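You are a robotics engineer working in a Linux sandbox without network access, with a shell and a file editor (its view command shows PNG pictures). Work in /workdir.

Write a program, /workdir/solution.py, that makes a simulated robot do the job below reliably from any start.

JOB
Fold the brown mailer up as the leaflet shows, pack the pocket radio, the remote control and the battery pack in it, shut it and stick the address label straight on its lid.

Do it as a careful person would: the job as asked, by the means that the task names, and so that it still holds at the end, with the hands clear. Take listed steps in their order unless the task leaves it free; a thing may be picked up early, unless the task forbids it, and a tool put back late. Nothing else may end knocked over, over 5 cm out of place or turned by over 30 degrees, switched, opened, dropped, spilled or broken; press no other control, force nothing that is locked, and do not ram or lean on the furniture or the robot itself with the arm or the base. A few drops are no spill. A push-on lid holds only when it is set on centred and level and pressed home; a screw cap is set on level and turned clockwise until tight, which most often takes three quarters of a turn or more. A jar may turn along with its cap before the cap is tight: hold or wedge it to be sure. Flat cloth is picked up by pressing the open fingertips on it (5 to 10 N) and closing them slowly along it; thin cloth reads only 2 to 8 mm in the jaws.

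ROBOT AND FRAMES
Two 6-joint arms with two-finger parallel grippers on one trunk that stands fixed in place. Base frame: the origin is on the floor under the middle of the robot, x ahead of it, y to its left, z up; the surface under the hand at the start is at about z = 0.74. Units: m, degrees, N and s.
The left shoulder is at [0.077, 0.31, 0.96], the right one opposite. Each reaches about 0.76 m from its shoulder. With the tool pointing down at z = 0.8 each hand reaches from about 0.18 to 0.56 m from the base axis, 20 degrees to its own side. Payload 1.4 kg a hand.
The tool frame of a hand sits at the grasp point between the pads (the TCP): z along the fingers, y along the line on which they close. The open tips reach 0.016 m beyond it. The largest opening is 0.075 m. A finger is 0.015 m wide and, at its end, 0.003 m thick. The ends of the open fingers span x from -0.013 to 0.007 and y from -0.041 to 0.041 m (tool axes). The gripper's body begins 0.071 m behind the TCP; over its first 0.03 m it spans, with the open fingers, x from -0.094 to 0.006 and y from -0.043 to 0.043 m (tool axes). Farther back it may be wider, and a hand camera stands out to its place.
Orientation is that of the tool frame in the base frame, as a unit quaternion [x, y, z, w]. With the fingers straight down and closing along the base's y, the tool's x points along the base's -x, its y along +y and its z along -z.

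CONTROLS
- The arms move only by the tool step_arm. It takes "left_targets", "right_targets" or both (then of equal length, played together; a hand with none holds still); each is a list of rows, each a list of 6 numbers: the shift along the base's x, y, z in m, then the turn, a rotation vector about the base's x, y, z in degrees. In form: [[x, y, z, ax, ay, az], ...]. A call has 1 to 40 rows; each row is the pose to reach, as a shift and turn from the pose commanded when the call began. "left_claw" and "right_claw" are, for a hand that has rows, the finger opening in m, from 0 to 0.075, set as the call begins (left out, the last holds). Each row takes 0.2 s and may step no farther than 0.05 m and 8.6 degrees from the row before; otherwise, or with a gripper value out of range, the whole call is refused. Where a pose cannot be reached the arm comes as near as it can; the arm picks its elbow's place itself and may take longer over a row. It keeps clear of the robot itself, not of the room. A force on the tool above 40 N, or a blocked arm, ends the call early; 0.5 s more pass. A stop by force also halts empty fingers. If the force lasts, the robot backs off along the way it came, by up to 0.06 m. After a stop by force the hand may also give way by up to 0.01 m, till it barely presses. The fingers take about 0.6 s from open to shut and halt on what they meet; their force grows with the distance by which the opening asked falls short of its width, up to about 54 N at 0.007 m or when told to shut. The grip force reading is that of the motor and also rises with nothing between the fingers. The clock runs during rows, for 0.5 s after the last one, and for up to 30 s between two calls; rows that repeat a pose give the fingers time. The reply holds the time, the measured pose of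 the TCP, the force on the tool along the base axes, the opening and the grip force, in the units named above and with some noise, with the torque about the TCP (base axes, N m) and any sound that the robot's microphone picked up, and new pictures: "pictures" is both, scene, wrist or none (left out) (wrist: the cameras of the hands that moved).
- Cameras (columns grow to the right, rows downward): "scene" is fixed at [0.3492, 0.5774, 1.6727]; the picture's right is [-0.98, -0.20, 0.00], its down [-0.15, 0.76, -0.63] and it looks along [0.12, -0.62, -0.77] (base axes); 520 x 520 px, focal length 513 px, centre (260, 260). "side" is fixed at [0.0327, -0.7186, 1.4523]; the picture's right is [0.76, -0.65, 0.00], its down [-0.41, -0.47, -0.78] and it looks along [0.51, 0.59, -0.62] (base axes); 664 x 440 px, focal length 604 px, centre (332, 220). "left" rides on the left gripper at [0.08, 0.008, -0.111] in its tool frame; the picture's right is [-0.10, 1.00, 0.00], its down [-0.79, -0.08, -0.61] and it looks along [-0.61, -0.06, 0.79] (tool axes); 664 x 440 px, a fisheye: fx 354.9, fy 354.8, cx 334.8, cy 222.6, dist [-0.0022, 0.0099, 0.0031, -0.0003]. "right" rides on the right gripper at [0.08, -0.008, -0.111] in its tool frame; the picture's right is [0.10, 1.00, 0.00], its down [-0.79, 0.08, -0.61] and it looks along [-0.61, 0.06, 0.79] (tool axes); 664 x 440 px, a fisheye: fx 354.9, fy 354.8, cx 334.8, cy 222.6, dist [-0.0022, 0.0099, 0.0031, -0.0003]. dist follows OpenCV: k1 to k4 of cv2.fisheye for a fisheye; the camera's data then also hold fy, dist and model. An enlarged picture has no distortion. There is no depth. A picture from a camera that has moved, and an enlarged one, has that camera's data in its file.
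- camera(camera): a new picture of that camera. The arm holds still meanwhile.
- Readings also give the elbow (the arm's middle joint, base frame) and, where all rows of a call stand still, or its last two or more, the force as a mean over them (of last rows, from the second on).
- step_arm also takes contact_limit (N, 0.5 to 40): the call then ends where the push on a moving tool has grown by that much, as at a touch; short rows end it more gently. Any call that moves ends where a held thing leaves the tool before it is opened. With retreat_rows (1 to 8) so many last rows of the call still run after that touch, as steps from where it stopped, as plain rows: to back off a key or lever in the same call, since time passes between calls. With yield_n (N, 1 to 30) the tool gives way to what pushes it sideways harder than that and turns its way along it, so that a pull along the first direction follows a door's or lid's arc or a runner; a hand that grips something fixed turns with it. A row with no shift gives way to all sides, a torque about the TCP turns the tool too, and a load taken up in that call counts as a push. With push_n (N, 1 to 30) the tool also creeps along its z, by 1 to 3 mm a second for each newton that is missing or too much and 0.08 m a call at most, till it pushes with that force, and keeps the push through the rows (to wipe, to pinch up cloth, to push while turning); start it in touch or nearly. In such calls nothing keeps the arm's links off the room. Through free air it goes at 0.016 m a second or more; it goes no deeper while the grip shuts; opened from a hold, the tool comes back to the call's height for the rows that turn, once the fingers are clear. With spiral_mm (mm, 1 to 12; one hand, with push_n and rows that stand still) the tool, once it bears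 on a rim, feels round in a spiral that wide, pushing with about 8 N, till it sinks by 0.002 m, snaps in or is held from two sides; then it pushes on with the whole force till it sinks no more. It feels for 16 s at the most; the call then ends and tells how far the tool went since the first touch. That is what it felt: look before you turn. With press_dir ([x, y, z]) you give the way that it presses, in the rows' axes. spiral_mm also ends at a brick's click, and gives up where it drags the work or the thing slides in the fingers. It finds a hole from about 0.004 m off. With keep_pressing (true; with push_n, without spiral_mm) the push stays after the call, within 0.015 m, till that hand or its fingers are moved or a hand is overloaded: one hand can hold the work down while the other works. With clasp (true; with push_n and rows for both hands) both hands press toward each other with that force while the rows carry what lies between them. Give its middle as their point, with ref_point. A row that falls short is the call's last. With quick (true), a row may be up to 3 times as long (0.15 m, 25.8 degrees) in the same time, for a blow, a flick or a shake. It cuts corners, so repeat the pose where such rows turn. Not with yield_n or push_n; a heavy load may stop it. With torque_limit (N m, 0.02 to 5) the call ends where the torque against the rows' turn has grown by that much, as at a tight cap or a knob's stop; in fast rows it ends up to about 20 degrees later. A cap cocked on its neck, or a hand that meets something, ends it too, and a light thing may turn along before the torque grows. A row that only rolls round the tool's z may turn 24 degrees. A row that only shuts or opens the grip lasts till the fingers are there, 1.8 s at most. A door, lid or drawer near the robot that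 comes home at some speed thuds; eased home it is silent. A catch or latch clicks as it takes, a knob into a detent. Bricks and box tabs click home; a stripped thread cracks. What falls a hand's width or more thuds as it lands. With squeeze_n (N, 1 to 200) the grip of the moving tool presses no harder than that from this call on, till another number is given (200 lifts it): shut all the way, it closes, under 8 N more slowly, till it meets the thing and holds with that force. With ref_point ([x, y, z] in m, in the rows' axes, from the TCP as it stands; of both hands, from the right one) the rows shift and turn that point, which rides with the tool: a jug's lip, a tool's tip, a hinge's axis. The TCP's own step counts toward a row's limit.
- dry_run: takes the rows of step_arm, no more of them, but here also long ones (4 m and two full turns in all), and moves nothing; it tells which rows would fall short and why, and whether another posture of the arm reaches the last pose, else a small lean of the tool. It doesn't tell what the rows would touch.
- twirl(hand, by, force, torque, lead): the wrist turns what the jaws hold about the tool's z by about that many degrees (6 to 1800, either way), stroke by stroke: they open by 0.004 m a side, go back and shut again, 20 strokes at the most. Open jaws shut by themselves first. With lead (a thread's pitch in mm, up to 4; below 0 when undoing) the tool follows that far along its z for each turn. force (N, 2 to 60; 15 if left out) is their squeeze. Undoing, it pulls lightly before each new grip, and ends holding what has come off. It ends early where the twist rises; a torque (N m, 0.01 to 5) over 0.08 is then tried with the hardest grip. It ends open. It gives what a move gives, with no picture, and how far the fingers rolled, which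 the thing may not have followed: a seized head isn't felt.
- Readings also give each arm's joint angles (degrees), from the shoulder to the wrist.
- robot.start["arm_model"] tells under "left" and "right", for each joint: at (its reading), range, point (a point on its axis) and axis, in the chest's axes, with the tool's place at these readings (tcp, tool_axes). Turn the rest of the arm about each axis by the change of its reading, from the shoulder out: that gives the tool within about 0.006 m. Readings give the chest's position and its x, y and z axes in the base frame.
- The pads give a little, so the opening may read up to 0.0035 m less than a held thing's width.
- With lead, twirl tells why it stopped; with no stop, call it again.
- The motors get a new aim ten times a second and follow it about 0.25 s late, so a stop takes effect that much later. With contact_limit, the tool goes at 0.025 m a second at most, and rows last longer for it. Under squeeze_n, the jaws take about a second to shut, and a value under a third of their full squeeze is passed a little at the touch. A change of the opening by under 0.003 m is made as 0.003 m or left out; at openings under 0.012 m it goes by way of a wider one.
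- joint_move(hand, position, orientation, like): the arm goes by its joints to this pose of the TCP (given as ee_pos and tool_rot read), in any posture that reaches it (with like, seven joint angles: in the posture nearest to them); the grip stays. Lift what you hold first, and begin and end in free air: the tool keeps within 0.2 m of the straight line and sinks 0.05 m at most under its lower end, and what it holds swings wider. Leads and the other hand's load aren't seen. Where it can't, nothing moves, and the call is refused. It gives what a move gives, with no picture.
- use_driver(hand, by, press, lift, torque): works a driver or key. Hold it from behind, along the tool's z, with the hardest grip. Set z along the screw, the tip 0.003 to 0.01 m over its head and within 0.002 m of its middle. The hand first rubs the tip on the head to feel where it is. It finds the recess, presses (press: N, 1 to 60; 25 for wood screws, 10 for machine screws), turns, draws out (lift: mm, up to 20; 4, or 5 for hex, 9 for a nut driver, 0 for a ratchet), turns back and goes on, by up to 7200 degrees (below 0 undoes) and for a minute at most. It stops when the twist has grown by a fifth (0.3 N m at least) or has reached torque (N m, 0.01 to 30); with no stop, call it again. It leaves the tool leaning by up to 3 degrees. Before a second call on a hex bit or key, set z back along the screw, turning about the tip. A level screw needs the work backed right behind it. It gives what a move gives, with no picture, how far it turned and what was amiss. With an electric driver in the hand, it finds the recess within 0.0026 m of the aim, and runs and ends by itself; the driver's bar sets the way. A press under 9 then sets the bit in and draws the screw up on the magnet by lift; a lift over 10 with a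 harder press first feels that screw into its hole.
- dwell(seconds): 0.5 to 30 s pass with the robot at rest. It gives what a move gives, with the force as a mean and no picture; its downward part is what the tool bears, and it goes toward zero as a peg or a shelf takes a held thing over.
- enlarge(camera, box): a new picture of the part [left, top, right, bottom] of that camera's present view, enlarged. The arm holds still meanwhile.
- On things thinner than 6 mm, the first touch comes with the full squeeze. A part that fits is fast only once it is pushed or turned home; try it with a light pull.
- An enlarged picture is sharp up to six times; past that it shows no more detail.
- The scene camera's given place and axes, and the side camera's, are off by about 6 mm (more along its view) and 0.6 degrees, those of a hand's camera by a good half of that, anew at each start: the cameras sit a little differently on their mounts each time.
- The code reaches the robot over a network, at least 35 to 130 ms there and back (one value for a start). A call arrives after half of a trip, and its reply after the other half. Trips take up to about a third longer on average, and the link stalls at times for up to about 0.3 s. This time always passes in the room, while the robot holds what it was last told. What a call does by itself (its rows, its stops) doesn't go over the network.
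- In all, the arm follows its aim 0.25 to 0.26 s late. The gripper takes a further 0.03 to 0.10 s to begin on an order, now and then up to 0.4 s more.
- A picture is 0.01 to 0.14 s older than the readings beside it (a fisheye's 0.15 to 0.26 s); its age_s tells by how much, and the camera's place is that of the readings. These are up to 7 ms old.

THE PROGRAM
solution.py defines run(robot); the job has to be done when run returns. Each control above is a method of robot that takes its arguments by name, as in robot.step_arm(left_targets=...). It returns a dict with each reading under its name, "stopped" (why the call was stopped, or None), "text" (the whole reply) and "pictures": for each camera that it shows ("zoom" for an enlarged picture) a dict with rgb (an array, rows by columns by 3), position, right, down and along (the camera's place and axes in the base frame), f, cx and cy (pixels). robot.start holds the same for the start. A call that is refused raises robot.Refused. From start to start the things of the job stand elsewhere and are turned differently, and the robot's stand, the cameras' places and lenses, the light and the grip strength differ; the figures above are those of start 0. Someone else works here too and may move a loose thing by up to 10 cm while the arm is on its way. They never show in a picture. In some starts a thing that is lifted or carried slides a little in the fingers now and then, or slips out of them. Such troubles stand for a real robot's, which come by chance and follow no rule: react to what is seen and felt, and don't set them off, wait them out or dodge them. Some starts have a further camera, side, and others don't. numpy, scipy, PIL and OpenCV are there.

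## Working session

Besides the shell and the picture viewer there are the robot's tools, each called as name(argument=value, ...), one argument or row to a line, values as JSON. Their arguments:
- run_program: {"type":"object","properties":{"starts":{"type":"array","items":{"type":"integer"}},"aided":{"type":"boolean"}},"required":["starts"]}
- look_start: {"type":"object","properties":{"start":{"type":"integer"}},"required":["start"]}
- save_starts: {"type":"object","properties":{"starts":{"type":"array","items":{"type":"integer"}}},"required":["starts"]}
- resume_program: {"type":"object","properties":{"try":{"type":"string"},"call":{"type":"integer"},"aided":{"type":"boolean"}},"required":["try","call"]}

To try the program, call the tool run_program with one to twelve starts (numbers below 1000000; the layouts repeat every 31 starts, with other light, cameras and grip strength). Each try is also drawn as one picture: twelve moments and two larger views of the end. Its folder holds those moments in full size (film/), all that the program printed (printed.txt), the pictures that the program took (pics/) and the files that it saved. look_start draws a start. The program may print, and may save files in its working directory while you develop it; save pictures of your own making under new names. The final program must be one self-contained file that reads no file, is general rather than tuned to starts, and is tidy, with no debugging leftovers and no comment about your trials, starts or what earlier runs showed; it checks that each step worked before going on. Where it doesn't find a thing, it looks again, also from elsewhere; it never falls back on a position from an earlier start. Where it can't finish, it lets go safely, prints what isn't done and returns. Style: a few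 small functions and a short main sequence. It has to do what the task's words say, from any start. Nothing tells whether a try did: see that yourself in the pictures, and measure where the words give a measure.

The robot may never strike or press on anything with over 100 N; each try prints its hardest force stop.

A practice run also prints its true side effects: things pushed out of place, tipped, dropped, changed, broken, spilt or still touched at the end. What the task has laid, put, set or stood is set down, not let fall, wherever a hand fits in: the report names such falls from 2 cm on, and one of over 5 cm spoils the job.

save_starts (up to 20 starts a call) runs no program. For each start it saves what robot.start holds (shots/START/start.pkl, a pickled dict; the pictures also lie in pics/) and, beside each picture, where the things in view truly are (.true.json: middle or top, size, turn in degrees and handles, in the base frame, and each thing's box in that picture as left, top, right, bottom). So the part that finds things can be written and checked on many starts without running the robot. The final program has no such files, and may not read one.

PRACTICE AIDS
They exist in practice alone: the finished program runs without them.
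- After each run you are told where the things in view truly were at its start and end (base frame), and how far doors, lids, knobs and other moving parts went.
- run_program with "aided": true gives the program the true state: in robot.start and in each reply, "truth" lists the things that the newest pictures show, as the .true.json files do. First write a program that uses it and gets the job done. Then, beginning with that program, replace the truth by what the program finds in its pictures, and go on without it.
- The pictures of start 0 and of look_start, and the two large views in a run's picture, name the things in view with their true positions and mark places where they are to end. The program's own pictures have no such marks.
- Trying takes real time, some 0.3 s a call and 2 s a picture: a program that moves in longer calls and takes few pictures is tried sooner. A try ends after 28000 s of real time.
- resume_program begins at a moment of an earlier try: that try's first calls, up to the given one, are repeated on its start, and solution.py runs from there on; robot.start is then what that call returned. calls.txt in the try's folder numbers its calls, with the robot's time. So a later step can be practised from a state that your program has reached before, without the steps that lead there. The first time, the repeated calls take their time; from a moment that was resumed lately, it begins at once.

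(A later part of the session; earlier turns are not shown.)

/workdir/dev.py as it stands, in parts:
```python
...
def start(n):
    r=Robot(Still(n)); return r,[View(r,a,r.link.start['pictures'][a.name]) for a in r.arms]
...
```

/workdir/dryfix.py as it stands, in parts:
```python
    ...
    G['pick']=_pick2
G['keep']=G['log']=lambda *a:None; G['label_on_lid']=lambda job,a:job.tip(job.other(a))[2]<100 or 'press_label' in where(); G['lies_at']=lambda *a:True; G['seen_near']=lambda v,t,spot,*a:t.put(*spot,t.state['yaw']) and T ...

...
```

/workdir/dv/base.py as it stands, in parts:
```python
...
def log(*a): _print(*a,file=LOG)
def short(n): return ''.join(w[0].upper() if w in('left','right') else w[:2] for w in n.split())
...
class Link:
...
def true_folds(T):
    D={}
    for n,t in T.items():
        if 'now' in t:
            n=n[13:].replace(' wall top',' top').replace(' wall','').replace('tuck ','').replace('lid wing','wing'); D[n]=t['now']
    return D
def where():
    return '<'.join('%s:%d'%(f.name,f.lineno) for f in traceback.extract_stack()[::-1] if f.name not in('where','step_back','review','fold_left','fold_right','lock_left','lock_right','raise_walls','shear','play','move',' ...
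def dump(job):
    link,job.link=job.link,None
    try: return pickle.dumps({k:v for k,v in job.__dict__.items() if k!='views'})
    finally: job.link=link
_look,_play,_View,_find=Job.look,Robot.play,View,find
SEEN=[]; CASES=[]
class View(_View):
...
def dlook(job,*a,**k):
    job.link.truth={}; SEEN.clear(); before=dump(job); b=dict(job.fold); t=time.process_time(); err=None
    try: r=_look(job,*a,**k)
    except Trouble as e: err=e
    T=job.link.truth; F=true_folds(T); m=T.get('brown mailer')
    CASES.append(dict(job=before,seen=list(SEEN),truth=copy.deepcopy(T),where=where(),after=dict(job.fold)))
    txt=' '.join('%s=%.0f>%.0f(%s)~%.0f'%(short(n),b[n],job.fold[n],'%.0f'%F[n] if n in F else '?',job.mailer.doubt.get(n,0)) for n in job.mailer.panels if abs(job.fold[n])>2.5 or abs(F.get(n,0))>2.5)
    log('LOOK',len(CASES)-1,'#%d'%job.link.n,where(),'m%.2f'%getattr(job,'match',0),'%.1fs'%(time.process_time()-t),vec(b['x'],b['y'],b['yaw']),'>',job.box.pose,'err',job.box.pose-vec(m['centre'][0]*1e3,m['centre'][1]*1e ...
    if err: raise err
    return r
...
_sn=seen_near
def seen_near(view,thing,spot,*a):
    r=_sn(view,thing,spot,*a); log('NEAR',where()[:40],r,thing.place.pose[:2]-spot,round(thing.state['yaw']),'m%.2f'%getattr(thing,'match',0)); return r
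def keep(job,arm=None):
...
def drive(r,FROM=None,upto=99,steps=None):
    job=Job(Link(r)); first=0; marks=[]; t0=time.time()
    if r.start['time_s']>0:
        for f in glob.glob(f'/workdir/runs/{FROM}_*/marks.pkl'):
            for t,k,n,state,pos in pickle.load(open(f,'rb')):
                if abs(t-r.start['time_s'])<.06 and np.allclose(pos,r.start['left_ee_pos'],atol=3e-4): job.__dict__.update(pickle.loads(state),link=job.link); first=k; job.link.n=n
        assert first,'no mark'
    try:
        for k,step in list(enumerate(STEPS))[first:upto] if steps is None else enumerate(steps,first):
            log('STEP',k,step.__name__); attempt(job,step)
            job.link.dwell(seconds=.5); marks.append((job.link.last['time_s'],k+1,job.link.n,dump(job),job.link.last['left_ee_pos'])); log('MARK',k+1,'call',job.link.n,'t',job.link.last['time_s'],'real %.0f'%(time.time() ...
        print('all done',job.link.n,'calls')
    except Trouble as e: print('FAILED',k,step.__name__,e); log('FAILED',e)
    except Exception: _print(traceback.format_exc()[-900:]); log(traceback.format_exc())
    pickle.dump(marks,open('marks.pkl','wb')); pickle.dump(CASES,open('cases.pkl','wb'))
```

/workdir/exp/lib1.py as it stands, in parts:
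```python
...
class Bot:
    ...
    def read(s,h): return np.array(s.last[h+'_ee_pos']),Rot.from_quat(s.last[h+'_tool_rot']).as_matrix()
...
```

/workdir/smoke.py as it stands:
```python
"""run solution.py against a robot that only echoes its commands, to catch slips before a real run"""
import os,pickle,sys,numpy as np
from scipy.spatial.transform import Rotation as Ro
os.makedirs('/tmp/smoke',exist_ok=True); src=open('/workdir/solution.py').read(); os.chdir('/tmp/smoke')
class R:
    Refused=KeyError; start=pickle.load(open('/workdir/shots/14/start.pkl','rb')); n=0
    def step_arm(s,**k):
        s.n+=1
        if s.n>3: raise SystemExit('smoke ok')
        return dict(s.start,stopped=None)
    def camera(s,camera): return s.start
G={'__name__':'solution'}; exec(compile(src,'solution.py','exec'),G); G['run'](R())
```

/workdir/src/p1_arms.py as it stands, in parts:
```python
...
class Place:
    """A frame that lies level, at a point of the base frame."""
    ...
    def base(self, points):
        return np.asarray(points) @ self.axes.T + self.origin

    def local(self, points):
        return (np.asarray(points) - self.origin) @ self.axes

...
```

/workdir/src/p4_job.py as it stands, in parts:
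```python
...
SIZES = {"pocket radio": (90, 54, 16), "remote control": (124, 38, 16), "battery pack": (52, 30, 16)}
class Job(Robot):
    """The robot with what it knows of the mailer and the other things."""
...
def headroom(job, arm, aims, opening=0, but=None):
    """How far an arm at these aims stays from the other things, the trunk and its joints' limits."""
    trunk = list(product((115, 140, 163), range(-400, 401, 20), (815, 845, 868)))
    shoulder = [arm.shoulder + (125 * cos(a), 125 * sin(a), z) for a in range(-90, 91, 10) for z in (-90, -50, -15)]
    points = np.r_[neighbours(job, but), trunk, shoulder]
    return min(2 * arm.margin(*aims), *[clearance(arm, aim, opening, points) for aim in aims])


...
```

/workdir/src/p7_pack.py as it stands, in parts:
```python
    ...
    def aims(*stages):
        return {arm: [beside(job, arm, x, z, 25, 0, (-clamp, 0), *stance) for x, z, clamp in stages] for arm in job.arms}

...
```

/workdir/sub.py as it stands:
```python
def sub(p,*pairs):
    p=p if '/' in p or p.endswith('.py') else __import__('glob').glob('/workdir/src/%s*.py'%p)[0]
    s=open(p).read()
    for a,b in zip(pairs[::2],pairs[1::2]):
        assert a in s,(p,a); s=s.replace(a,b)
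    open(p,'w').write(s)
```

```bash
cd /workdir; cat > /tmp/e.py <<'E'
from sub import sub
sub('p7','''25, 0, (-clamp, 0), *stance)''','''25, force=(-clamp, 0), y=2, pitch=-38)''','''        for stance in (2, -38), (-14, -27), (-28, -16), (-40, -5):
            if min(headroom(job, arm, path) for arm, path in aims((140, 100, 0), (102, 36, 0)).items()) > 8:
                break
''','')
E
python3 /tmp/e.py; sed -i "s/G\['keep'\]=G\['log'\]=/G['settle']=G['keep']=G['log']=/" dryfix.py
python3 - <<'E'
s=open('/workdir/dv/base.py').read()
s=s.replace("""    r=_sn(view,thing,spot,*a); log('NEAR',where()[:40],r,""","""    b=copy.deepcopy(thing); r=_sn(view,thing,spot,*a); w=where()
    if 'spot_in' not in w: CASES.append(dict(job=dump(JOB[0]),seen=SEEN[-1:],truth=copy.deepcopy(JOB[0].link.truth),where=w,thing=b,args=(spot,*a)))
    log('NEAR',len(CASES)-1,w[15:55],r,""").replace("job=Job(Link(r)); first=0","job=Job(Link(r)); JOB[:]=[job]; first=0").replace("SEEN=[]; CASES=[]","SEEN=[]; CASES=[]; JOB=[]")
open('/workdir/dv/base.py','w').write(s)
E
time ./dr -late 2>&1 | cut -c1-200 | head -50; cat lg
```

```text
calls 136 rows 1244
calls 136 rows 1244
shift_box:17<pack:136 lhand:left wing n31 0:1 2:1 | rhand:right outer n1 6:6
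shift_box:17<shut:148 rhand:right wing n30 2:0 4:0
fold_wings:32<shut:149 larm:body n30 0:28 2:28 | rarm:body n30 0:28 2:28
come_over:55<press_lid:64<crease_flap:107<shut:151 rhand:flap n31 0:5 2:5
press_lid:65<crease_flap:107<shut:151 rhand:flap n31 0:0 2:0
press_lid:66<crease_flap:107<shut:151 rhand:flap n31 0:1 2:1 | rhand:lid n31 0:0 2:0
press_lid:67<crease_flap:107<shut:151 rhand:flap n31 0:2 2:2
push:86<crease_flap:111<shut:151 rhand:flap n31 0:1 2:1
push:86<crease_flap:113<shut:151 rhand:flap n31 0:1 2:1
push:86<crease_flap:115<shut:151 rhand:flap n31 0:1 2:1
push:86<crease_flap:117<shut:151 rhand:flap n31 0:1 2:1
__init__:78<tuck_flap:132<shut:153 lhand:lid n31 0:3 2:3
push:86<tuck_flap:134<shut:153 lhand:lid n31 0:3 2:3
push:86<tuck_flap:135<shut:153 lhand:lid n31 0:3 2:3 | LR n31 0:37 2:37
push:86<tuck_flap:136<shut:153 lhand:lid n31 0:3 2:3 | LR n31 0:39 2:39 | rhand:flap n31 0:1 2:1
push:86<tuck_flap:137<shut:153 rhand:flap n31 0:1 2:1 | lhand:lid n31 0:3 2:3
tuck_flap:138<shut:153 rhand:flap n31 0:5 2:5
lay_label:259 LR n29 0:39 2:39
lift_off:231<lay_label:260 LR n29 0:39 2:39
shift_box:18<pack:136 lhand:body n26 2:30 4:30 | rhand:feeder n1 26:2
stow:110<pack:139 lhand:lid n9 4:7 2:8 | larm:flap n2 17:7 20:8
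stow:111<pack:139 lhand:lid n8 4:7 2:8 | larm:flap n2 17:6 20:7
shift_box:15<shut:148 lhand:body n26 2:30 4:30 | rhand:feeder n1 26:2
stow:116<pack:139 lhand:lid n4 4:7 12:8 | larm:flap n2 17:6 20:7
stow:117<pack:139 lhand:lid n1 4:8 | larm:flap n2 20:7 17:7
pick:68<pack:138 l margin n1 14:2
peel_label:208<lay_label:244 rhand:body n1 18:23 | rarm:body n1 18:28
peel_label:209<lay_label:244 rhand:body n1 18:28
peel_label:205<lay_label:244 lfing:lid n1 26:4
lift_off:232<lay_label:260 LR n2 5:40 25:40
#!/bin/bash
# ./lg RUN_startN [from-call to-call] : overview (STEP/LOOK/PRINT) or the moves between two calls
f=$(ls -d /workdir/runs/$1*|head -1)/log.txt
if [ -z "$2" ]; then grep -v '^  ' $f | sed 's/<drive:[0-9]*//; s/ [0-9.]*s \[/ [/; s/  */ /g; s/\[ /[/g; s/ \]/]/g; s/~[0-9]*//g' | cut -c1-${W:-210}; grep '!!' $f | cut -c1-200
else awk -v a=$2 -v b=$3 '/^  #/{n=substr($1,2)+0} n>=a&&n<=b' $f | sed 's/<[a-z_]*:[0-9]*//g; s/  */ /g; s/\[ /[/g; s/ \]/]/g' | cut -c1-${W:-170}; fi
real	1m5.486s
user	2m1.121s
sys	0m1.048s
```

```bash
cd /workdir; python3 - <<'E'
s=open('/workdir/dv/base.py').read()
s=s.replace("""    pickle.dump(marks,""","""    job.link.truth={}
    for c in job.link.start['pictures'] if 'truth' in r.start and r.start['time_s']==0 else ('scene','left','right'): job.link.camera(camera=c)
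    T=job.link.truth; m=T.get('brown mailer')
    if m:
        B=Place(m['centre'][0]*1e3,m['centre'][1]*1e3,m['yaw']); log('END',B.pose,' '.join('%s=%.0f'%(short(n),v) for n,v in true_folds(T).items()),*['%s%s%+.0f'%(short(n),B.local(np.array(T[n]['centre'])*1e3).round(),(T[n]['yaw']-m['yaw']+90)%180-90) for n in('address label',*SIZES) if n in T])
    pickle.dump(marks,""")
open('/workdir/dv/base.py','w').write(s)
E
cat > sm <<'E'
#!/bin/bash
# ./sm RUN : troubles, marks and end state of every start of a run
for d in /workdir/runs/$1_*; do echo "== $(basename $d) marks: $(grep MARK $d/log.txt | awk '{printf "%s:%s ",$2,$4}') t=$(grep MARK $d/log.txt | tail -1 | awk '{print $6}')"; awk '/^  #/{n=$1} /^PRINT|^END|Traceback|Error/{print n,$0}' $d/log.txt | sed 's/  */ /g' | cut -c1-220; done
E
chmod +x sm; ./b all; python3 smoke.py 2>&1 | tail -3
```

```text
1958 solution.py
smoke ok
```

run_program(
  starts=[1,4,5,6,7,8],
  aided=true,
)

```text
start 1: the program ran to its end; ended at 789 s after 475 calls; force stops 1, the hardest at 40 N; side effects: none; picture: runs/131_start1/film.png
truly, at the start (base frame, m): brown mailer middle [0.327, 0.022, 0.741], turned -88.0 degrees; pocket radio middle [0.295, 0.326, 0.748], turned -97.0 degrees; brown mailer inside top [0.331, 0.022, 0.743], turned -88.0 degrees; remote control middle [0.406, 0.359, 0.748], turned -92.0 degrees; battery pack middle [0.472, 0.336, 0.748], turned -71.0 degrees; address label middle [0.389, -0.352, 0.815], turned -75.0 degrees; brown mailer left inner wall middle [0.318, 0.228, 0.741], turned to 0.0 degrees (shut 90.0, open 0.0); brown mailer right front ear middle [0.245, -0.101, 0.741], turned to -0.0 degrees (shut 90.0, open 0.0); brown mailer left wall top middle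 [0.32, 0.191, 0.741], turned to 0.0 degrees (shut 90.0, open 0.0); brown mailer front wall middle [0.239, 0.018, 0.741], turned to 0.0 degrees (shut 90.0, open 0.0); brown mailer right outer wall middle [0.332, -0.111, 0.741], turned to -0.0 degrees (shut 90.0, open 0.0); brown mailer left outer wall middle [0.321, 0.154, 0.741], turned to -0.0 degrees (shut 90.0, open 0.0); brown mailer right wall top middle [0.334, -0.148, 0.741], turned to 0.0 degrees (shut 90.0, open 0.0); brown mailer left front ear middle [0.235, 0.137, 0.741], turned to -0.0 degrees (shut 90.0, open 0.0); brown mailer left back ear middle [0.408, 0.144, 0.741], turned to 0.0 degrees (shut 90.0, open 0.0); brown mailer right inner wall middle [0.335, -0.185, 0.741], turned to 0.0 degrees (shut 90.0, open 0.0)
truly, at the end (base frame, m): brown mailer middle [0.416, -0.003, 0.741], turned -90.0 degrees; pocket radio middle [0.424, 0.002, 0.751], turned -89.0 degrees; brown mailer inside top [0.42, -0.003, 0.743], turned -90.0 degrees; remote control middle [0.423, -0.003, 0.767], turned -90.0 degrees; battery pack middle [0.425, -0.005, 0.782], turned -89.0 degrees; address label middle [0.389, -0.352, 0.815], turned -75.0 degrees; brown mailer left lid wing middle [0.436, 0.098, 0.853], turned to 54.9 degrees (shut 90.0, open 0.0); brown mailer right lid wing middle [0.433, -0.103, 0.853], turned to 60.1 degrees (shut 90.0, open 0.0); brown mailer right wall top middle [0.415, -0.098, 0.81], turned to 82.4 degrees (shut 90.0, open 0.0); brown mailer left wall top middle [0.417, 0.092, 0.81], turned to 86.0 degrees (shut 90.0, open 0.0); brown mailer tuck flap middle [0.429, -0.003, 0.938], turned to -0.0 degrees (shut 90.0, open 0.0); brown mailer right outer wall middle [0.415, -0.102, 0.776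], turned to 89.6 degrees (shut 90.0, open 0.0); brown mailer left outer wall middle [0.417, 0.095, 0.776], turned to 89.6 degrees (shut 90.0, open 0.0); brown mailer right inner wall middle [0.415, -0.094, 0.777], turned to 96.9 degrees (shut 90.0, open 0.0); brown mailer left inner wall middle [0.417, 0.088, 0.777], turned to 93.4 degrees (shut 90.0, open 0.0); brown mailer lid middle [0.455, -0.003, 0.859], turned to 18.4 degrees (shut 90.0, open 0.0)
truly, parts that move: brown mailer left inner wall turns from 90 (shut) to 0 (open) degrees: 0 at the start, -0.2 to 111 on the way, 93.4 at the end; brown mailer right front ear turns from 90 (shut) to 0 (open) degrees: -0 at the start, -78.9 to 163.6 on the way, 89.5 at the end; brown mailer left wall top turns from 90 (shut) to 0 (open) degrees: 0 at the start, -0.3 to 98.8 on the way, 86 at the end; brown mailer front wall turns from 90 (shut) to 0 (open) degrees: 0 at the start, -2.7 to 162 on the way, 89.5 at the end; brown mailer right outer wall turns from 90 (shut) to 0 (open) degrees: -0 at the start, -0 to 90.4 on the way, 89.6 at the end; brown mailer left outer wall turns from 90 (shut) to 0 (open) degrees: -0 at the start, -0 to 90.4 on the way, 89.6 at the end; brown mailer right wall top turns from 90 (shut) to 0 (open) degrees: 0 at the start, -0.7 to 99.5 on the way, 82.4 at the end; brown mailer left front ear turns from 90 (shut) to 0 (open) degrees: -0 at the start, -78.9 to 165.7 on the way, 89.5 at the end
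lock_right: stopped in row 2 (right hand): the force on the tool passed its limit at 40 N (the readings are from after the stop); the commanded pose is now the measured one
shut: left hand out of reach, approached as far as the arm can: row 10 (row 10: joint 4 at its end (1 is at the shoulder); short by 0.004 m and 2.0 degrees)
shut: the fingers missed a wing
shut: the fingers missed a wing
shut: the fingers missed a wing
shut: the fingers missed a wing
FAILED 7 shut the fingers missed a wing

start 4: the program ran to its end; ended at 864 s after 525 calls; force stops 1, the hardest at 40 N; side effects: none; picture: runs/131_start4/film.png
truly, at the start (base frame, m): brown mailer middle [0.308, -0.177, 0.741], turned -99.0 degrees; pocket radio middle [0.282, 0.183, 0.748], turned -70.0 degrees; brown mailer inside top [0.312, -0.178, 0.743], turned -99.0 degrees; remote control middle [0.381, 0.214, 0.748], turned -89.0 degrees; battery pack middle [0.452, 0.145, 0.748], turned -79.0 degrees; address label middle [0.397, -0.51, 0.815], turned -84.0 degrees; brown mailer left inner wall middle [0.342, 0.027, 0.741], turned to 0.0 degrees (shut 90.0, open 0.0); brown mailer back wall middle [0.395, -0.191, 0.741], turned to -0.0 degrees (shut 90.0, open 0.0); brown mailer left wall top middle [0.336, -0.009, 0.741], turned to 0.0 degrees (shut 90.0, open 0.0); brown mailer left front ear middle [0.242, -0.046, 0.741], turned to -0.0 degrees (shut 90.0, open 0.0); brown mailer left outer wall middle [0.33, -0.046, 0.741], turned to -0.0 degrees (shut 90.0, open 0.0); brown mailer right back ear middle [0.374, -0.308, 0.741], turned to 0.0 degrees (shut 90.0, open 0.0); brown mailer right outer wall middle [0.287, -0.308, 0.741], turned to -0.0 degrees (shut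 90.0, open 0.0); brown mailer front wall middle [0.222, -0.163, 0.741], turned to 0.0 degrees (shut 90.0, open 0.0); brown mailer lid middle [0.481, -0.205, 0.741], turned to -0.0 degrees (shut 90.0, open 0.0); brown mailer right wall top middle [0.281, -0.345, 0.741], turned to 0.0 degrees (shut 90.0, open 0.0)
truly, at the end (base frame, m): brown mailer middle [0.421, -0.003, 0.741], turned -91.0 degrees; pocket radio middle [0.396, 0.007, 0.751], turned -91.0 degrees; brown mailer inside top [0.425, -0.003, 0.743], turned -91.0 degrees; remote control middle [0.388, 0.005, 0.767], turned -91.0 degrees; battery pack middle [0.387, 0.002, 0.782], turned -91.0 degrees; address label middle [0.397, -0.51, 0.815], turned -84.0 degrees; brown mailer left lid wing middle [0.442, 0.097, 0.853], turned to 58.0 degrees (shut 90.0, open 0.0); brown mailer right lid wing middle [0.439, -0.103, 0.853], turned to 59.7 degrees (shut 90.0, open 0.0); brown mailer left wall top middle [0.422, 0.092, 0.81], turned to 86.9 degrees (shut 90.0, open 0.0); brown mailer right wall top middle [0.42, -0.099, 0.81], turned to 82.4 degrees (shut 90.0, open 0.0); brown mailer tuck flap middle [0.438, -0.004, 0.939], turned to -1.2 degrees (shut 90.0, open 0.0); brown mailer right outer wall middle [0.42, -0.102, 0.776], turned to 89.6 degrees (shut 90.0, open 0.0); brown mailer left outer wall middle [0.422, 0.095, 0.776], turned to 89.6 degrees (shut 90.0, open 0.0); brown mailer right inner wall middle [0.42, -0.095, 0.777], turned to 97.0 degrees (shut 90.0, open 0.0); brown mailer left inner wall middle [0.422, 0.088, 0.776], turned to 92.5 degrees (shut 90.0, open 0.0); brown mailer lid middle [0.461, -0.004, 0.86], turned to 17.7 degrees (shut 90.0, open 0.0)
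truly, parts that move: brown mailer left inner wall turns from 90 (shut) to 0 (open) degrees: 0 at the start, -0.7 to 110.7 on the way, 92.5 at the end; brown mailer back wall turns from 90 (shut) to 0 (open) degrees: -0 at the start, -0.3 to 112.2 on the way, 89 at the end; brown mailer left wall top turns from 90 (shut) to 0 (open) degrees: 0 at the start, -0.9 to 99 on the way, 86.9 at the end; brown mailer left front ear turns from 90 (shut) to 0 (open) degrees: -0 at the start, -78.9 to 164.4 on the way, 89.5 at the end; brown mailer left outer wall turns from 90 (shut) to 0 (open) degrees: -0 at the start, -0 to 90.4 on the way, 89.6 at the end; brown mailer right back ear turns from 90 (shut) to 0 (open) degrees: 0 at the start, 0 to 149.9 on the way, 89.5 at the end; brown mailer right outer wall turns from 90 (shut) to 0 (open) degrees: -0 at the start, -0 to 90.4 on the way, 89.6 at the end; brown mailer front wall turns from 90 (shut) to 0 (open) degrees: 0 at the start, -4.5 to 162.1 on the way, 89.2 at the end
raise_walls: the mailer would not slide into place
lock_right: stopped in row 2 (right hand): the force on the tool passed its limit at 40 N (the readings are from after the stop); the commanded pose is now the measured one
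shut: left hand out of reach, approached as far as the arm can: row 10 (row 10: joint 4 at its end (1 is at the shoulder); short by 0.005 m and 3.0 degrees)
shut: the fingers missed a wing
shut: the fingers missed a wing
shut: the fingers missed a wing
shut: the fingers missed a wing
FAILED 7 shut the fingers missed a wing

start 5: the program ran to its end; ended at 302 s after 241 calls; force stops 0; side effects: none; picture: runs/131_start5/film.png
truly, at the start (base frame, m): brown mailer middle [0.434, -0.062, 0.741], turned -76.0 degrees; pocket radio middle [0.39, 0.29, 0.748], turned -102.0 degrees; brown mailer inside top [0.438, -0.061, 0.743], turned -76.0 degrees; remote control middle [0.479, 0.273, 0.748], turned -97.0 degrees; battery pack middle [0.564, 0.252, 0.748], turned -100.0 degrees; address label middle [0.522, -0.347, 0.815], turned -117.0 degrees; brown mailer front wall middle [0.349, -0.083, 0.741], turned to 0.0 degrees (shut 90.0, open 0.0); brown mailer right front ear middle [0.378, -0.198, 0.741], turned to -0.0 degrees (shut 90.0, open 0.0); brown mailer left front ear middle [0.322, 0.033, 0.741], turned to -0.0 degrees (shut 90.0, open 0.0); brown mailer right outer wall middle [0.465, -0.191, 0.741], turned to -0.0 degrees (shut 90.0, open 0.0); brown mailer right wall top middle [0.474, -0.227, 0.741], turned to 0.0 degrees (shut 90.0, open 0.0); brown mailer left outer wall middle [0.403, 0.067, 0.741], turned to -0.0 degrees (shut 90.0, open 0.0); brown mailer right inner wall middle [0.483, -0.263, 0.741], turned to 0.0 degrees (shut 90.0, open 0.0); brown mailer back wall middle [0.52, -0.041, 0.741], turned to -0.0 degrees (shut 90.0, open 0.0); brown mailer right back ear middle [0.546, -0.157, 0.741], turned to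 0.0 degrees (shut 90.0, open 0.0); brown mailer left wall top middle [0.394, 0.103, 0.741], turned to 0.0 degrees (shut 90.0, open 0.0)
truly, at the end (base frame, m): brown mailer middle [0.434, -0.062, 0.741], turned -76.0 degrees; pocket radio middle [0.39, 0.29, 0.748], turned -102.0 degrees; brown mailer inside top [0.438, -0.061, 0.743], turned -76.0 degrees; remote control middle [0.479, 0.273, 0.748], turned -97.0 degrees; battery pack middle [0.564, 0.252, 0.748], turned -100.0 degrees; address label middle [0.522, -0.347, 0.815], turned -117.0 degrees; brown mailer left inner wall middle [0.385, 0.139, 0.741], turned to 0.0 degrees (shut 90.0, open 0.0); duster middle [0.545, -0.622, 0.761], its own corners [[0.621, -0.57, 0.741], [0.625, -0.648, 0.741], [0.469, -0.657, 0.741], [0.574, -0.58, 0.768]], 23% lying open; brown mailer left wall top middle [0.394, 0.103, 0.741], turned to 0.0 degrees (shut 90.0, open 0.0); label feeder middle [0.555, -0.364, 0.777], turned -117.0 degrees; brown mailer left outer wall middle [0.403, 0.067, 0.741], turned to -0.0 degrees (shut 90.0, open 0.0); brown mailer left back ear middle [0.49, 0.074, 0.741], turned to 0.0 degrees (shut 90.0, open 0.0); brown mailer left front ear middle [0.322, 0.033, 0.741], turned to -0.0 degrees (shut 90.0, open 0.0); brown mailer left lid wing middle [0.577, 0.088, 0.741], turned to 0.0 degrees (shut 90.0, open 0.0); brown mailer right inner wall middle [0.483, -0.263, 0.741], turned to 0.0 degrees (shut 90.0, open 0.0); teal shorts middle [0.639, 0.559, 0.776], its own corners (two of the hem, then the upper outer ends) [[0.589, 0.571, 0.741], [0.595, 0.453, 0.741], [0.705, 0.441, 0.744], [0.727, 0.59, 0.742]], the middle of its top edge [0.659, 0.483, 0.741], 18% lying open
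truly, parts that move: brown mailer front wall turns from 90 (shut) to 0 (open) degrees: 0 at the start, 0 to 0 on the way, 0 at the end; brown mailer right front ear turns from 90 (shut) to 0 (open) degrees: -0 at the start, -0 to -0 on the way, -0 at the end; brown mailer left front ear turns from 90 (shut) to 0 (open) degrees: -0 at the start, -0 to -0 on the way, -0 at the end; brown mailer right outer wall turns from 90 (shut) to 0 (open) degrees: -0 at the start, -0 to -0 on the way, -0 at the end; brown mailer right wall top turns from 90 (shut) to 0 (open) degrees: 0 at the start, 0 to 0 on the way, 0 at the end; brown mailer left outer wall turns from 90 (shut) to 0 (open) degrees: -0 at the start, -0 to -0 on the way, -0 at the end; brown mailer right inner wall turns from 90 (shut) to 0 (open) degrees: 0 at the start, 0 to 0 on the way, 0 at the end; brown mailer back wall turns from 90 (shut) to 0 (open) degrees: -0 at the start, -0 to -0 on the way, -0 at the end
survey: not found: address label
survey: not found: address label
survey: not found: address label
survey: not found: address label
survey: not found: address label
FAILED 0 survey not found: address label

start 6: the program ran to its end; ended at 246 s after 159 calls; force stops 0; side effects: none; picture: runs/131_start6/film.png
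truly, at the start (base frame, m): brown mailer middle [0.429, -0.142, 0.741], turned -69.0 degrees; pocket radio middle [0.387, 0.153, 0.748], turned -112.0 degrees; brown mailer inside top [0.432, -0.141, 0.743], turned -69.0 degrees; remote control middle [0.477, 0.2, 0.748], turned -95.0 degrees; battery pack middle [0.549, 0.162, 0.748], turned -62.0 degrees; address label middle [0.479, -0.516, 0.815], turned -94.0 degrees; brown mailer front wall middle [0.347, -0.174, 0.741], turned to 0.0 degrees (shut 90.0, open 0.0); brown mailer right front ear middle [0.391, -0.284, 0.741], turned to -0.0 degrees (shut 90.0, open 0.0); brown mailer right outer wall middle [0.476, -0.266, 0.741], turned to -0.0 degrees (shut 90.0, open 0.0); brown mailer right wall top middle [0.49, -0.301, 0.741], turned to 0.0 degrees (shut 90.0, open 0.0); brown mailer right inner wall middle [0.503, -0.335, 0.741], turned to 0.0 degrees (shut 90.0, open 0.0); brown mailer right back ear middle [0.552, -0.222, 0.741], turned to 0.0 degrees (shut 90.0, open 0.0); brown mailer back wall middle [0.511, -0.11, 0.741], turned to -0.0 degrees (shut 90.0, open 0.0); brown mailer left front ear middle [0.305, -0.062, 0.741], turned to -0.0 degrees (shut 90.0, open 0.0); brown mailer left outer wall middle [0.381, -0.018, 0.741], turned to -0.0 degrees (shut 90.0, open 0.0); brown mailer left wall top middle [0.368, 0.016, 0.741], turned to 0.0 degrees (shut 90.0, open 0.0)
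truly, at the end (base frame, m): brown mailer middle [0.393, -0.171, 0.741], turned -82.0 degrees; pocket radio middle [0.387, 0.153, 0.748], turned -112.0 degrees; brown mailer inside top [0.397, -0.17, 0.743], turned -82.0 degrees; remote control middle [0.477, 0.2, 0.748], turned -95.0 degrees; battery pack middle [0.549, 0.162, 0.748], turned -62.0 degrees; address label middle [0.479, -0.516, 0.815], turned -94.0 degrees; brown mailer right front ear middle [0.347, -0.297, 0.773], turned to -1.2 degrees (shut 90.0, open 0.0); brown mailer right outer wall middle [0.41, -0.302, 0.742], turned to 0.1 degrees (shut 90.0, open 0.0); brown mailer right wall top middle [0.415, -0.339, 0.742], turned to -0.0 degrees (shut 90.0, open 0.0); brown mailer left inner wall middle [0.366, 0.034, 0.742], turned to -0.0 degrees (shut 90.0, open 0.0); brown mailer right back ear middle [0.483, -0.279, 0.766], turned to 0.2 degrees (shut 90.0, open 0.0); brown mailer front wall middle [0.331, -0.179, 0.774], turned to 76.4 degrees (shut 90.0, open 0.0); brown mailer right inner wall middle [0.42, -0.375, 0.742], turned to -0.0 degrees (shut 90.0, open 0.0); brown mailer right lid wing middle [0.537, -0.265, 0.834], turned to 0.2 degrees (shut 90.0, open 0.0); brown mailer left wall top middle [0.37, -0.002, 0.742], turned to -0.0 degrees (shut 90.0, open 0.0); brown mailer left front ear middle [0.316, -0.061, 0.773], turned to -1.2 degrees (shut 90.0, open 0.0)
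truly, parts that move: brown mailer front wall turns from 90 (shut) to 0 (open) degrees: 0 at the start, -4.4 to 136.2 on the way, 76.4 at the end; brown mailer right front ear turns from 90 (shut) to 0 (open) degrees: -0 at the start, -3.1 to 0.4 on the way, -1.2 at the end; brown mailer right outer wall turns from 90 (shut) to 0 (open) degrees: -0 at the start, -0 to 0.4 on the way, 0.1 at the end; brown mailer right wall top turns from 90 (shut) to 0 (open) degrees: 0 at the start, -0.1 to 0 on the way, -0 at the end; brown mailer right inner wall turns from 90 (shut) to 0 (open) degrees: 0 at the start, 0 to 0 on the way, -0 at the end; brown mailer right back ear turns from 90 (shut) to 0 (open) degrees: 0 at the start, 0 to 0.2 on the way, 0.2 at the end; brown mailer back wall turns from 90 (shut) to 0 (open) degrees: -0 at the start, -0.1 to 112 on the way, 48.5 at the end; brown mailer left front ear turns from 90 (shut) to 0 (open) degrees: -0 at the start, -3.1 to 0.1 on the way, -1.2 at the end
fold_left: the right arm can't reach [ 440. -217.  819.]
fold_left: the right arm can't reach [ 456. -216.  794.]
fold_left: the right arm can't reach [ 459. -216.  787.]
fold_left: the right arm can't reach [ 458. -216.  789.]
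fold_left: the right arm can't reach [ 458. -216.  788.]
FAILED 2 fold_left the right arm can't reach [ 458. -216.  788.]

start 7: the program ran to its end; ended at 851 s after 493 calls; force stops 0; side effects: none; picture: runs/131_start7/film.png
truly, at the start (base frame, m): brown mailer middle [0.378, -0.108, 0.741], turned -119.0 degrees; pocket radio middle [0.345, 0.229, 0.748], turned -86.0 degrees; brown mailer inside top [0.381, -0.11, 0.743], turned -119.0 degrees; remote control middle [0.434, 0.238, 0.748], turned -83.0 degrees; battery pack middle [0.544, 0.21, 0.748], turned -120.0 degrees; address label middle [0.442, -0.45, 0.815], turned -83.0 degrees; brown mailer right front ear middle [0.244, -0.169, 0.741], turned to -0.0 degrees (shut 90.0, open 0.0); brown mailer front wall middle [0.301, -0.065, 0.741], turned to 0.0 degrees (shut 90.0, open 0.0); brown mailer right outer wall middle [0.313, -0.223, 0.741], turned to -0.0 degrees (shut 90.0, open 0.0); brown mailer right wall top middle [0.294, -0.256, 0.741], turned to -0.0 degrees (shut 90.0, open 0.0); brown mailer right back ear middle [0.395, -0.254, 0.741], turned to 0.0 degrees (shut 90.0, open 0.0); brown mailer back wall middle [0.454, -0.151, 0.741], turned to -0.0 degrees (shut 90.0, open 0.0); brown mailer right inner wall middle [0.276, -0.288, 0.741], turned to 0.0 degrees (shut 90.0, open 0.0); brown mailer left front ear middle [0.36, 0.038, 0.741], turned to -0.0 degrees (shut 90.0, open 0.0); brown mailer left outer wall middle [0.442, 0.008, 0.741], turned to -0.0 degrees (shut 90.0, open 0.0); brown mailer left back ear middle [0.511, -0.047, 0.741], turned to 0.0 degrees (shut 90.0, open 0.0)
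truly, at the end (base frame, m): address label middle [0.434, -0.017, 0.809], turned -72.0 degrees; brown mailer left wall top middle [0.393, 0.088, 0.81], turned to 84.6 degrees (shut 90.0, open 0.0); brown mailer right wall top middle [0.455, -0.092, 0.81], turned to 85.6 degrees (shut 90.0, open 0.0); brown mailer right front ear middle [0.426, -0.102, 0.774], turned to 89.5 degrees (shut 90.0, open 0.0); brown mailer left outer wall middle [0.392, 0.091, 0.776], turned to 89.6 degrees (shut 90.0, open 0.0); brown mailer left lid wing middle [0.397, 0.081, 0.782], turned to 89.1 degrees (shut 90.0, open 0.0); brown mailer left inner wall middle [0.394, 0.084, 0.777], turned to 94.8 degrees (shut 90.0, open 0.0); brown mailer right outer wall middle [0.456, -0.095, 0.776], turned to 89.6 degrees (shut 90.0, open 0.0); brown mailer right lid wing middle [0.454, -0.084, 0.782], turned to 89.1 degrees (shut 90.0, open 0.0); brown mailer right inner wall middle [0.454, -0.088, 0.777], turned to 93.8 degrees (shut 90.0, open 0.0); brown mailer lid middle [0.425, -0.002, 0.807], turned to 91.5 degrees (shut 90.0, open 0.0); brown mailer front wall middle [0.373, -0.02, 0.775], turned to 89.3 degrees (shut 90.0, open 0.0); brown mailer tuck flap middle [0.376, -0.019, 0.774], turned to 88.2 degrees (shut 90.0, open 0.0); brown mailer back wall middle [0.475, 0.015, 0.776], turned to 91.1 degrees (shut 90.0, open 0.0); label feeder middle [0.48, -0.445, 0.777], turned -83.0 degrees; teal shorts middle [0.589, 0.509, 0.776], its own corners (two of the hem, then the upper outer ends) [[0.539, 0.521, 0.741], [0.545, 0.403, 0.741], [0.655, 0.391, 0.744], [0.677, 0.54, 0.742]], the middle of its top edge [0.609, 0.433, 0.741], 18% lying open
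truly, parts that move: brown mailer right front ear turns from 90 (shut) to 0 (open) degrees: -0 at the start, -78.9 to 165.6 on the way, 89.5 at the end; brown mailer front wall turns from 90 (shut) to 0 (open) degrees: 0 at the start, -2.3 to 162.2 on the way, 89.3 at the end; brown mailer right outer wall turns from 90 (shut) to 0 (open) degrees: -0 at the start, -0 to 90.4 on the way, 89.6 at the end; brown mailer right wall top turns from 90 (shut) to 0 (open) degrees: -0 at the start, -0.2 to 99.3 on the way, 85.6 at the end; brown mailer right back ear turns from 90 (shut) to 0 (open) degrees: 0 at the start, 0 to 145.8 on the way, 89.5 at the end; brown mailer back wall turns from 90 (shut) to 0 (open) degrees: -0 at the start, -0.1 to 110.7 on the way, 91.1 at the end; brown mailer right inner wall turns from 90 (shut) to 0 (open) degrees: 0 at the start, -0.1 to 109 on the way, 93.8 at the end; brown mailer left front ear turns from 90 (shut) to 0 (open) degrees: -0 at the start, -78.9 to 165.1 on the way, 89.5 at the end
all done 489 calls

start 8: the program ran to its end; ended at 699 s after 399 calls; force stops 1, the hardest at 40 N; side effects: none; picture: runs/131_start8/film.png
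truly, at the start (base frame, m): brown mailer middle [0.412, 0.006, 0.741], turned -97.0 degrees; pocket radio middle [0.314, 0.32, 0.748], turned -84.0 degrees; brown mailer inside top [0.416, 0.005, 0.743], turned -97.0 degrees; remote control middle [0.417, 0.363, 0.748], turned -92.0 degrees; battery pack middle [0.484, 0.338, 0.748], turned -85.0 degrees; address label middle [0.462, -0.326, 0.815], turned -75.0 degrees; brown mailer left inner wall middle [0.438, 0.211, 0.741], turned to 0.0 degrees (shut 90.0, open 0.0); brown mailer left front ear middle [0.341, 0.135, 0.741], turned to -0.0 degrees (shut 90.0, open 0.0); brown mailer left wall top middle [0.433, 0.174, 0.741], turned to 0.0 degrees (shut 90.0, open 0.0); brown mailer right front ear middle [0.311, -0.101, 0.741], turned to -0.0 degrees (shut 90.0, open 0.0); brown mailer left outer wall middle [0.429, 0.137, 0.741], turned to -0.0 degrees (shut 90.0, open 0.0); brown mailer front wall middle [0.325, 0.017, 0.741], turned to 0.0 degrees (shut 90.0, open 0.0); brown mailer right outer wall middle [0.395, -0.125, 0.741], turned to -0.0 degrees (shut 90.0, open 0.0); brown mailer right wall top middle [0.391, -0.163, 0.741], turned to 0.0 degrees (shut 90.0, open 0.0); brown mailer right inner wall middle [0.386, -0.199, 0.741], turned to 0.0 degrees (shut 90.0, open 0.0); brown mailer left back ear middle [0.513, 0.113, 0.741], turned to 0.0 degrees (shut 90.0, open 0.0)
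truly, at the end (base frame, m): brown mailer middle [0.425, -0.076, 0.742], turned -74.0 degrees; pocket radio middle [0.314, 0.32, 0.748], turned -84.0 degrees; brown mailer inside top [0.429, -0.075, 0.744], turned -74.0 degrees; remote control middle [0.417, 0.363, 0.748], turned -92.0 degrees; battery pack middle [0.484, 0.338, 0.748], turned -85.0 degrees; address label middle [0.463, -0.326, 0.815], turned -75.0 degrees; brown mailer right inner wall middle [0.474, -0.251, 0.799], turned to 6.3 degrees (shut 90.0, open 0.0); brown mailer right front ear middle [0.422, -0.177, 0.776], turned to 87.1 degrees (shut 90.0, open 0.0); brown mailer right lid wing middle [0.508, -0.169, 0.864], turned to -1.5 degrees (shut 90.0, open 0.0); brown mailer left lid wing middle [0.446, 0.047, 0.861], turned to 1.0 degrees (shut 90.0, open 0.0); brown mailer right wall top middle [0.47, -0.235, 0.767], turned to 40.8 degrees (shut 90.0, open 0.0); brown mailer right outer wall middle [0.46, -0.202, 0.753], turned to 16.8 degrees (shut 90.0, open 0.0); brown mailer right back ear middle [0.481, -0.162, 0.776], turned to 83.5 degrees (shut 90.0, open 0.0); brown mailer left wall top middle [0.399, 0.016, 0.81], turned to 84.3 degrees (shut 90.0, open 0.0); brown mailer front wall middle [0.373, -0.091, 0.776], turned to 89.5 degrees (shut 90.0, open 0.0); brown mailer tuck flap middle [0.474, -0.061, 0.945], turned to 0.0 degrees (shut 90.0, open 0.0)
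truly, parts that move: brown mailer left inner wall turns from 90 (shut) to 0 (open) degrees: 0 at the start, -0.1 to 110.1 on the way, 95.1 at the end; brown mailer left front ear turns from 90 (shut) to 0 (open) degrees: -0 at the start, -78.9 to 165.1 on the way, 89.5 at the end; brown mailer left wall top turns from 90 (shut) to 0 (open) degrees: 0 at the start, -0.1 to 98.9 on the way, 84.3 at the end; brown mailer right front ear turns from 90 (shut) to 0 (open) degrees: -0 at the start, -78.9 to 163.7 on the way, 87.1 at the end; brown mailer left outer wall turns from 90 (shut) to 0 (open) degrees: -0 at the start, -0 to 90.4 on the way, 89.6 at the end; brown mailer front wall turns from 90 (shut) to 0 (open) degrees: 0 at the start, -1.4 to 161.9 on the way, 89.5 at the end; brown mailer right outer wall turns from 90 (shut) to 0 (open) degrees: -0 at the start, -37.3 to 87.6 on the way, 16.8 at the end; brown mailer right wall top turns from 90 (shut) to 0 (open) degrees: 0 at the start, -1 to 68 on the way, 40.8 at the end
lock_left: stopped in row 2 (left hand): the force on the tool passed its limit at 40 N (the readings are from after the stop); the commanded pose is now the measured one
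pack: the mailer would not slide into place
pack: the mailer would not slide into place
pack: the mailer would not slide into place
pack: the mailer would not slide into place
pack: the mailer would not slide into place
FAILED 6 pack the mailer would not slide into place
```

```bash
cd /workdir; ./sm 131
```

```text
== 131_start1 marks: 1:36 2:151 3:186 4:221 5:272 6:312 7:404  t=657.8
#298 PRINT lock_right: stopped in row 2 (right hand): the force on the tool passed its limit at 40 N (the readings are from after the stop); the commanded pose is now the measured one
#416 PRINT shut: left hand out of reach, approached as far as the arm can: row 10 (row 10: joint 4 at its end (1 is at the shoulder); short by 0.004 m and 2.0 degrees)
#437 PRINT shut: the fingers missed a wing
#447 PRINT shut: the fingers missed a wing
#457 PRINT shut: the fingers missed a wing
#467 PRINT shut: the fingers missed a wing
#471 PRINT FAILED 7 shut the fingers missed a wing
#471 END [416. -3. -90.] Lwi=55 Rwi=60 Rto=82 Lto=86 fl=-0 Rou=90 Lou=90 Rbaea=90 Rin=97 Lbaea=90 Lin=93 li=18 adla[349. -27. 75.]+15 pora[-5. 8. 11.]+1 reco[ 0. 7. 27.]+0 bapa[ 2. 9. 42.]+1
== 131_start4 marks: 1:42 2:200 3:235 4:270 5:321 6:359 7:448  t=718.8
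#79 PRINT raise_walls: the mailer would not slide into place
#345 PRINT lock_right: stopped in row 2 (right hand): the force on the tool passed its limit at 40 N (the readings are from after the stop); the commanded pose is now the measured one
#460 PRINT shut: left hand out of reach, approached as far as the arm can: row 10 (row 10: joint 4 at its end (1 is at the shoulder); short by 0.005 m and 3.0 degrees)
#480 PRINT shut: the fingers missed a wing
#497 PRINT shut: the fingers missed a wing
#507 PRINT shut: the fingers missed a wing
#517 PRINT shut: the fingers missed a wing
#521 PRINT FAILED 7 shut the fingers missed a wing
#521 END [421. -3. -91.] Lwi=58 Rwi=60 Lto=87 Rto=82 fl=-1 Rbaea=90 Rou=90 Lou=90 Lbaea=90 Rin=97 Lin=92 li=18 adla[507. -15. 75.]+7 pora[-10. -25. 11.]+0 reco[ -7. -33. 27.]+0 bapa[ -4. -34. 42.]+0
== 131_start5 marks:  t=
#44 PRINT survey: not found: address label
#92 PRINT survey: not found: address label
#140 PRINT survey: not found: address label
#188 PRINT survey: not found: address label
#236 PRINT survey: not found: address label
#236 PRINT FAILED 0 survey not found: address label
#236 END [434. -62. -76.] Lin=0 Lto=0 Lou=-0 Lbaea=0 Lfrea=-0 Lwi=0 Rin=0 adla[298. 16. 75.]-41 pora[-352. 42. 8.]-26 reco[-314. 125. 8.]-21 bapa[-273. 202. 8.]-24
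== 131_start6 marks: 1:36 2:143  t=240.2
#140 PRINT fold_left: the right arm can't reach [ 440. -217. 819.]
#144 PRINT fold_left: the right arm can't reach [ 456. -216. 794.]
#147 PRINT fold_left: the right arm can't reach [ 459. -216. 787.]
#150 PRINT fold_left: the right arm can't reach [ 458. -216. 789.]
#153 PRINT fold_left: the right arm can't reach [ 458. -216. 788.]
#153 PRINT FAILED 2 fold_left the right arm can't reach [ 458. -216. 788.]
#153 END [ 393. -171. -82.] Rfrea=-1 Rou=0 Rto=-0 Lin=-0 Rbaea=0 fr=76 Rin=-0 Rwi=0 Lto=-0 Lfrea=-1 adla[354. 37. 75.]-12 pora[-322. 39. 8.]-30 reco[-356. 135. 8.]-13 bapa[-308. 201. 8.]+20
== 131_start7 marks: 1:30 2:126 3:161 4:196 5:247 6:287 7:378 8:436 9:478 10:489  t=850.8
#485 PRINT all done 489 calls
#485 END [424. -2. -71.] Lto=85 Rto=86 Rfrea=90 Lou=90 Lwi=89 Lin=95 Lbaea=90 Rou=90 Lfrea=90 Rwi=89 Rin=94 li=92 fr=89 fl=88 ba=91 adla[17. 5. 69.]-1 pora[-5. 7. 11.]+0 bapa[ 0. 9. 42.]-1
== 131_start8 marks: 1:32 2:120 3:155 4:190 5:242 6:243  t=424.5
#227 PRINT lock_left: stopped in row 2 (left hand): the force on the tool passed its limit at 40 N (the readings are from after the stop); the commanded pose is now the measured one
#269 PRINT pack: the mailer would not slide into place
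#300 PRINT pack: the mailer would not slide into place
#331 PRINT pack: the mailer would not slide into place
#362 PRINT pack: the mailer would not slide into place
#393 PRINT pack: the mailer would not slide into place
#393 PRINT FAILED 6 pack the mailer would not slide into place
#393 END [425. -76. -74.] Rin=6 Rfrea=87 Rwi=-2 Lwi=1 Rto=41 Rou=17 Rbaea=84 Lto=84 fr=90 fl=0 adla[251. -32. 75.]-1 pora[-411. 2. 8.]-10 reco[-424. 113. 8.]-18 bapa[-382. 171. 8.]-11
```

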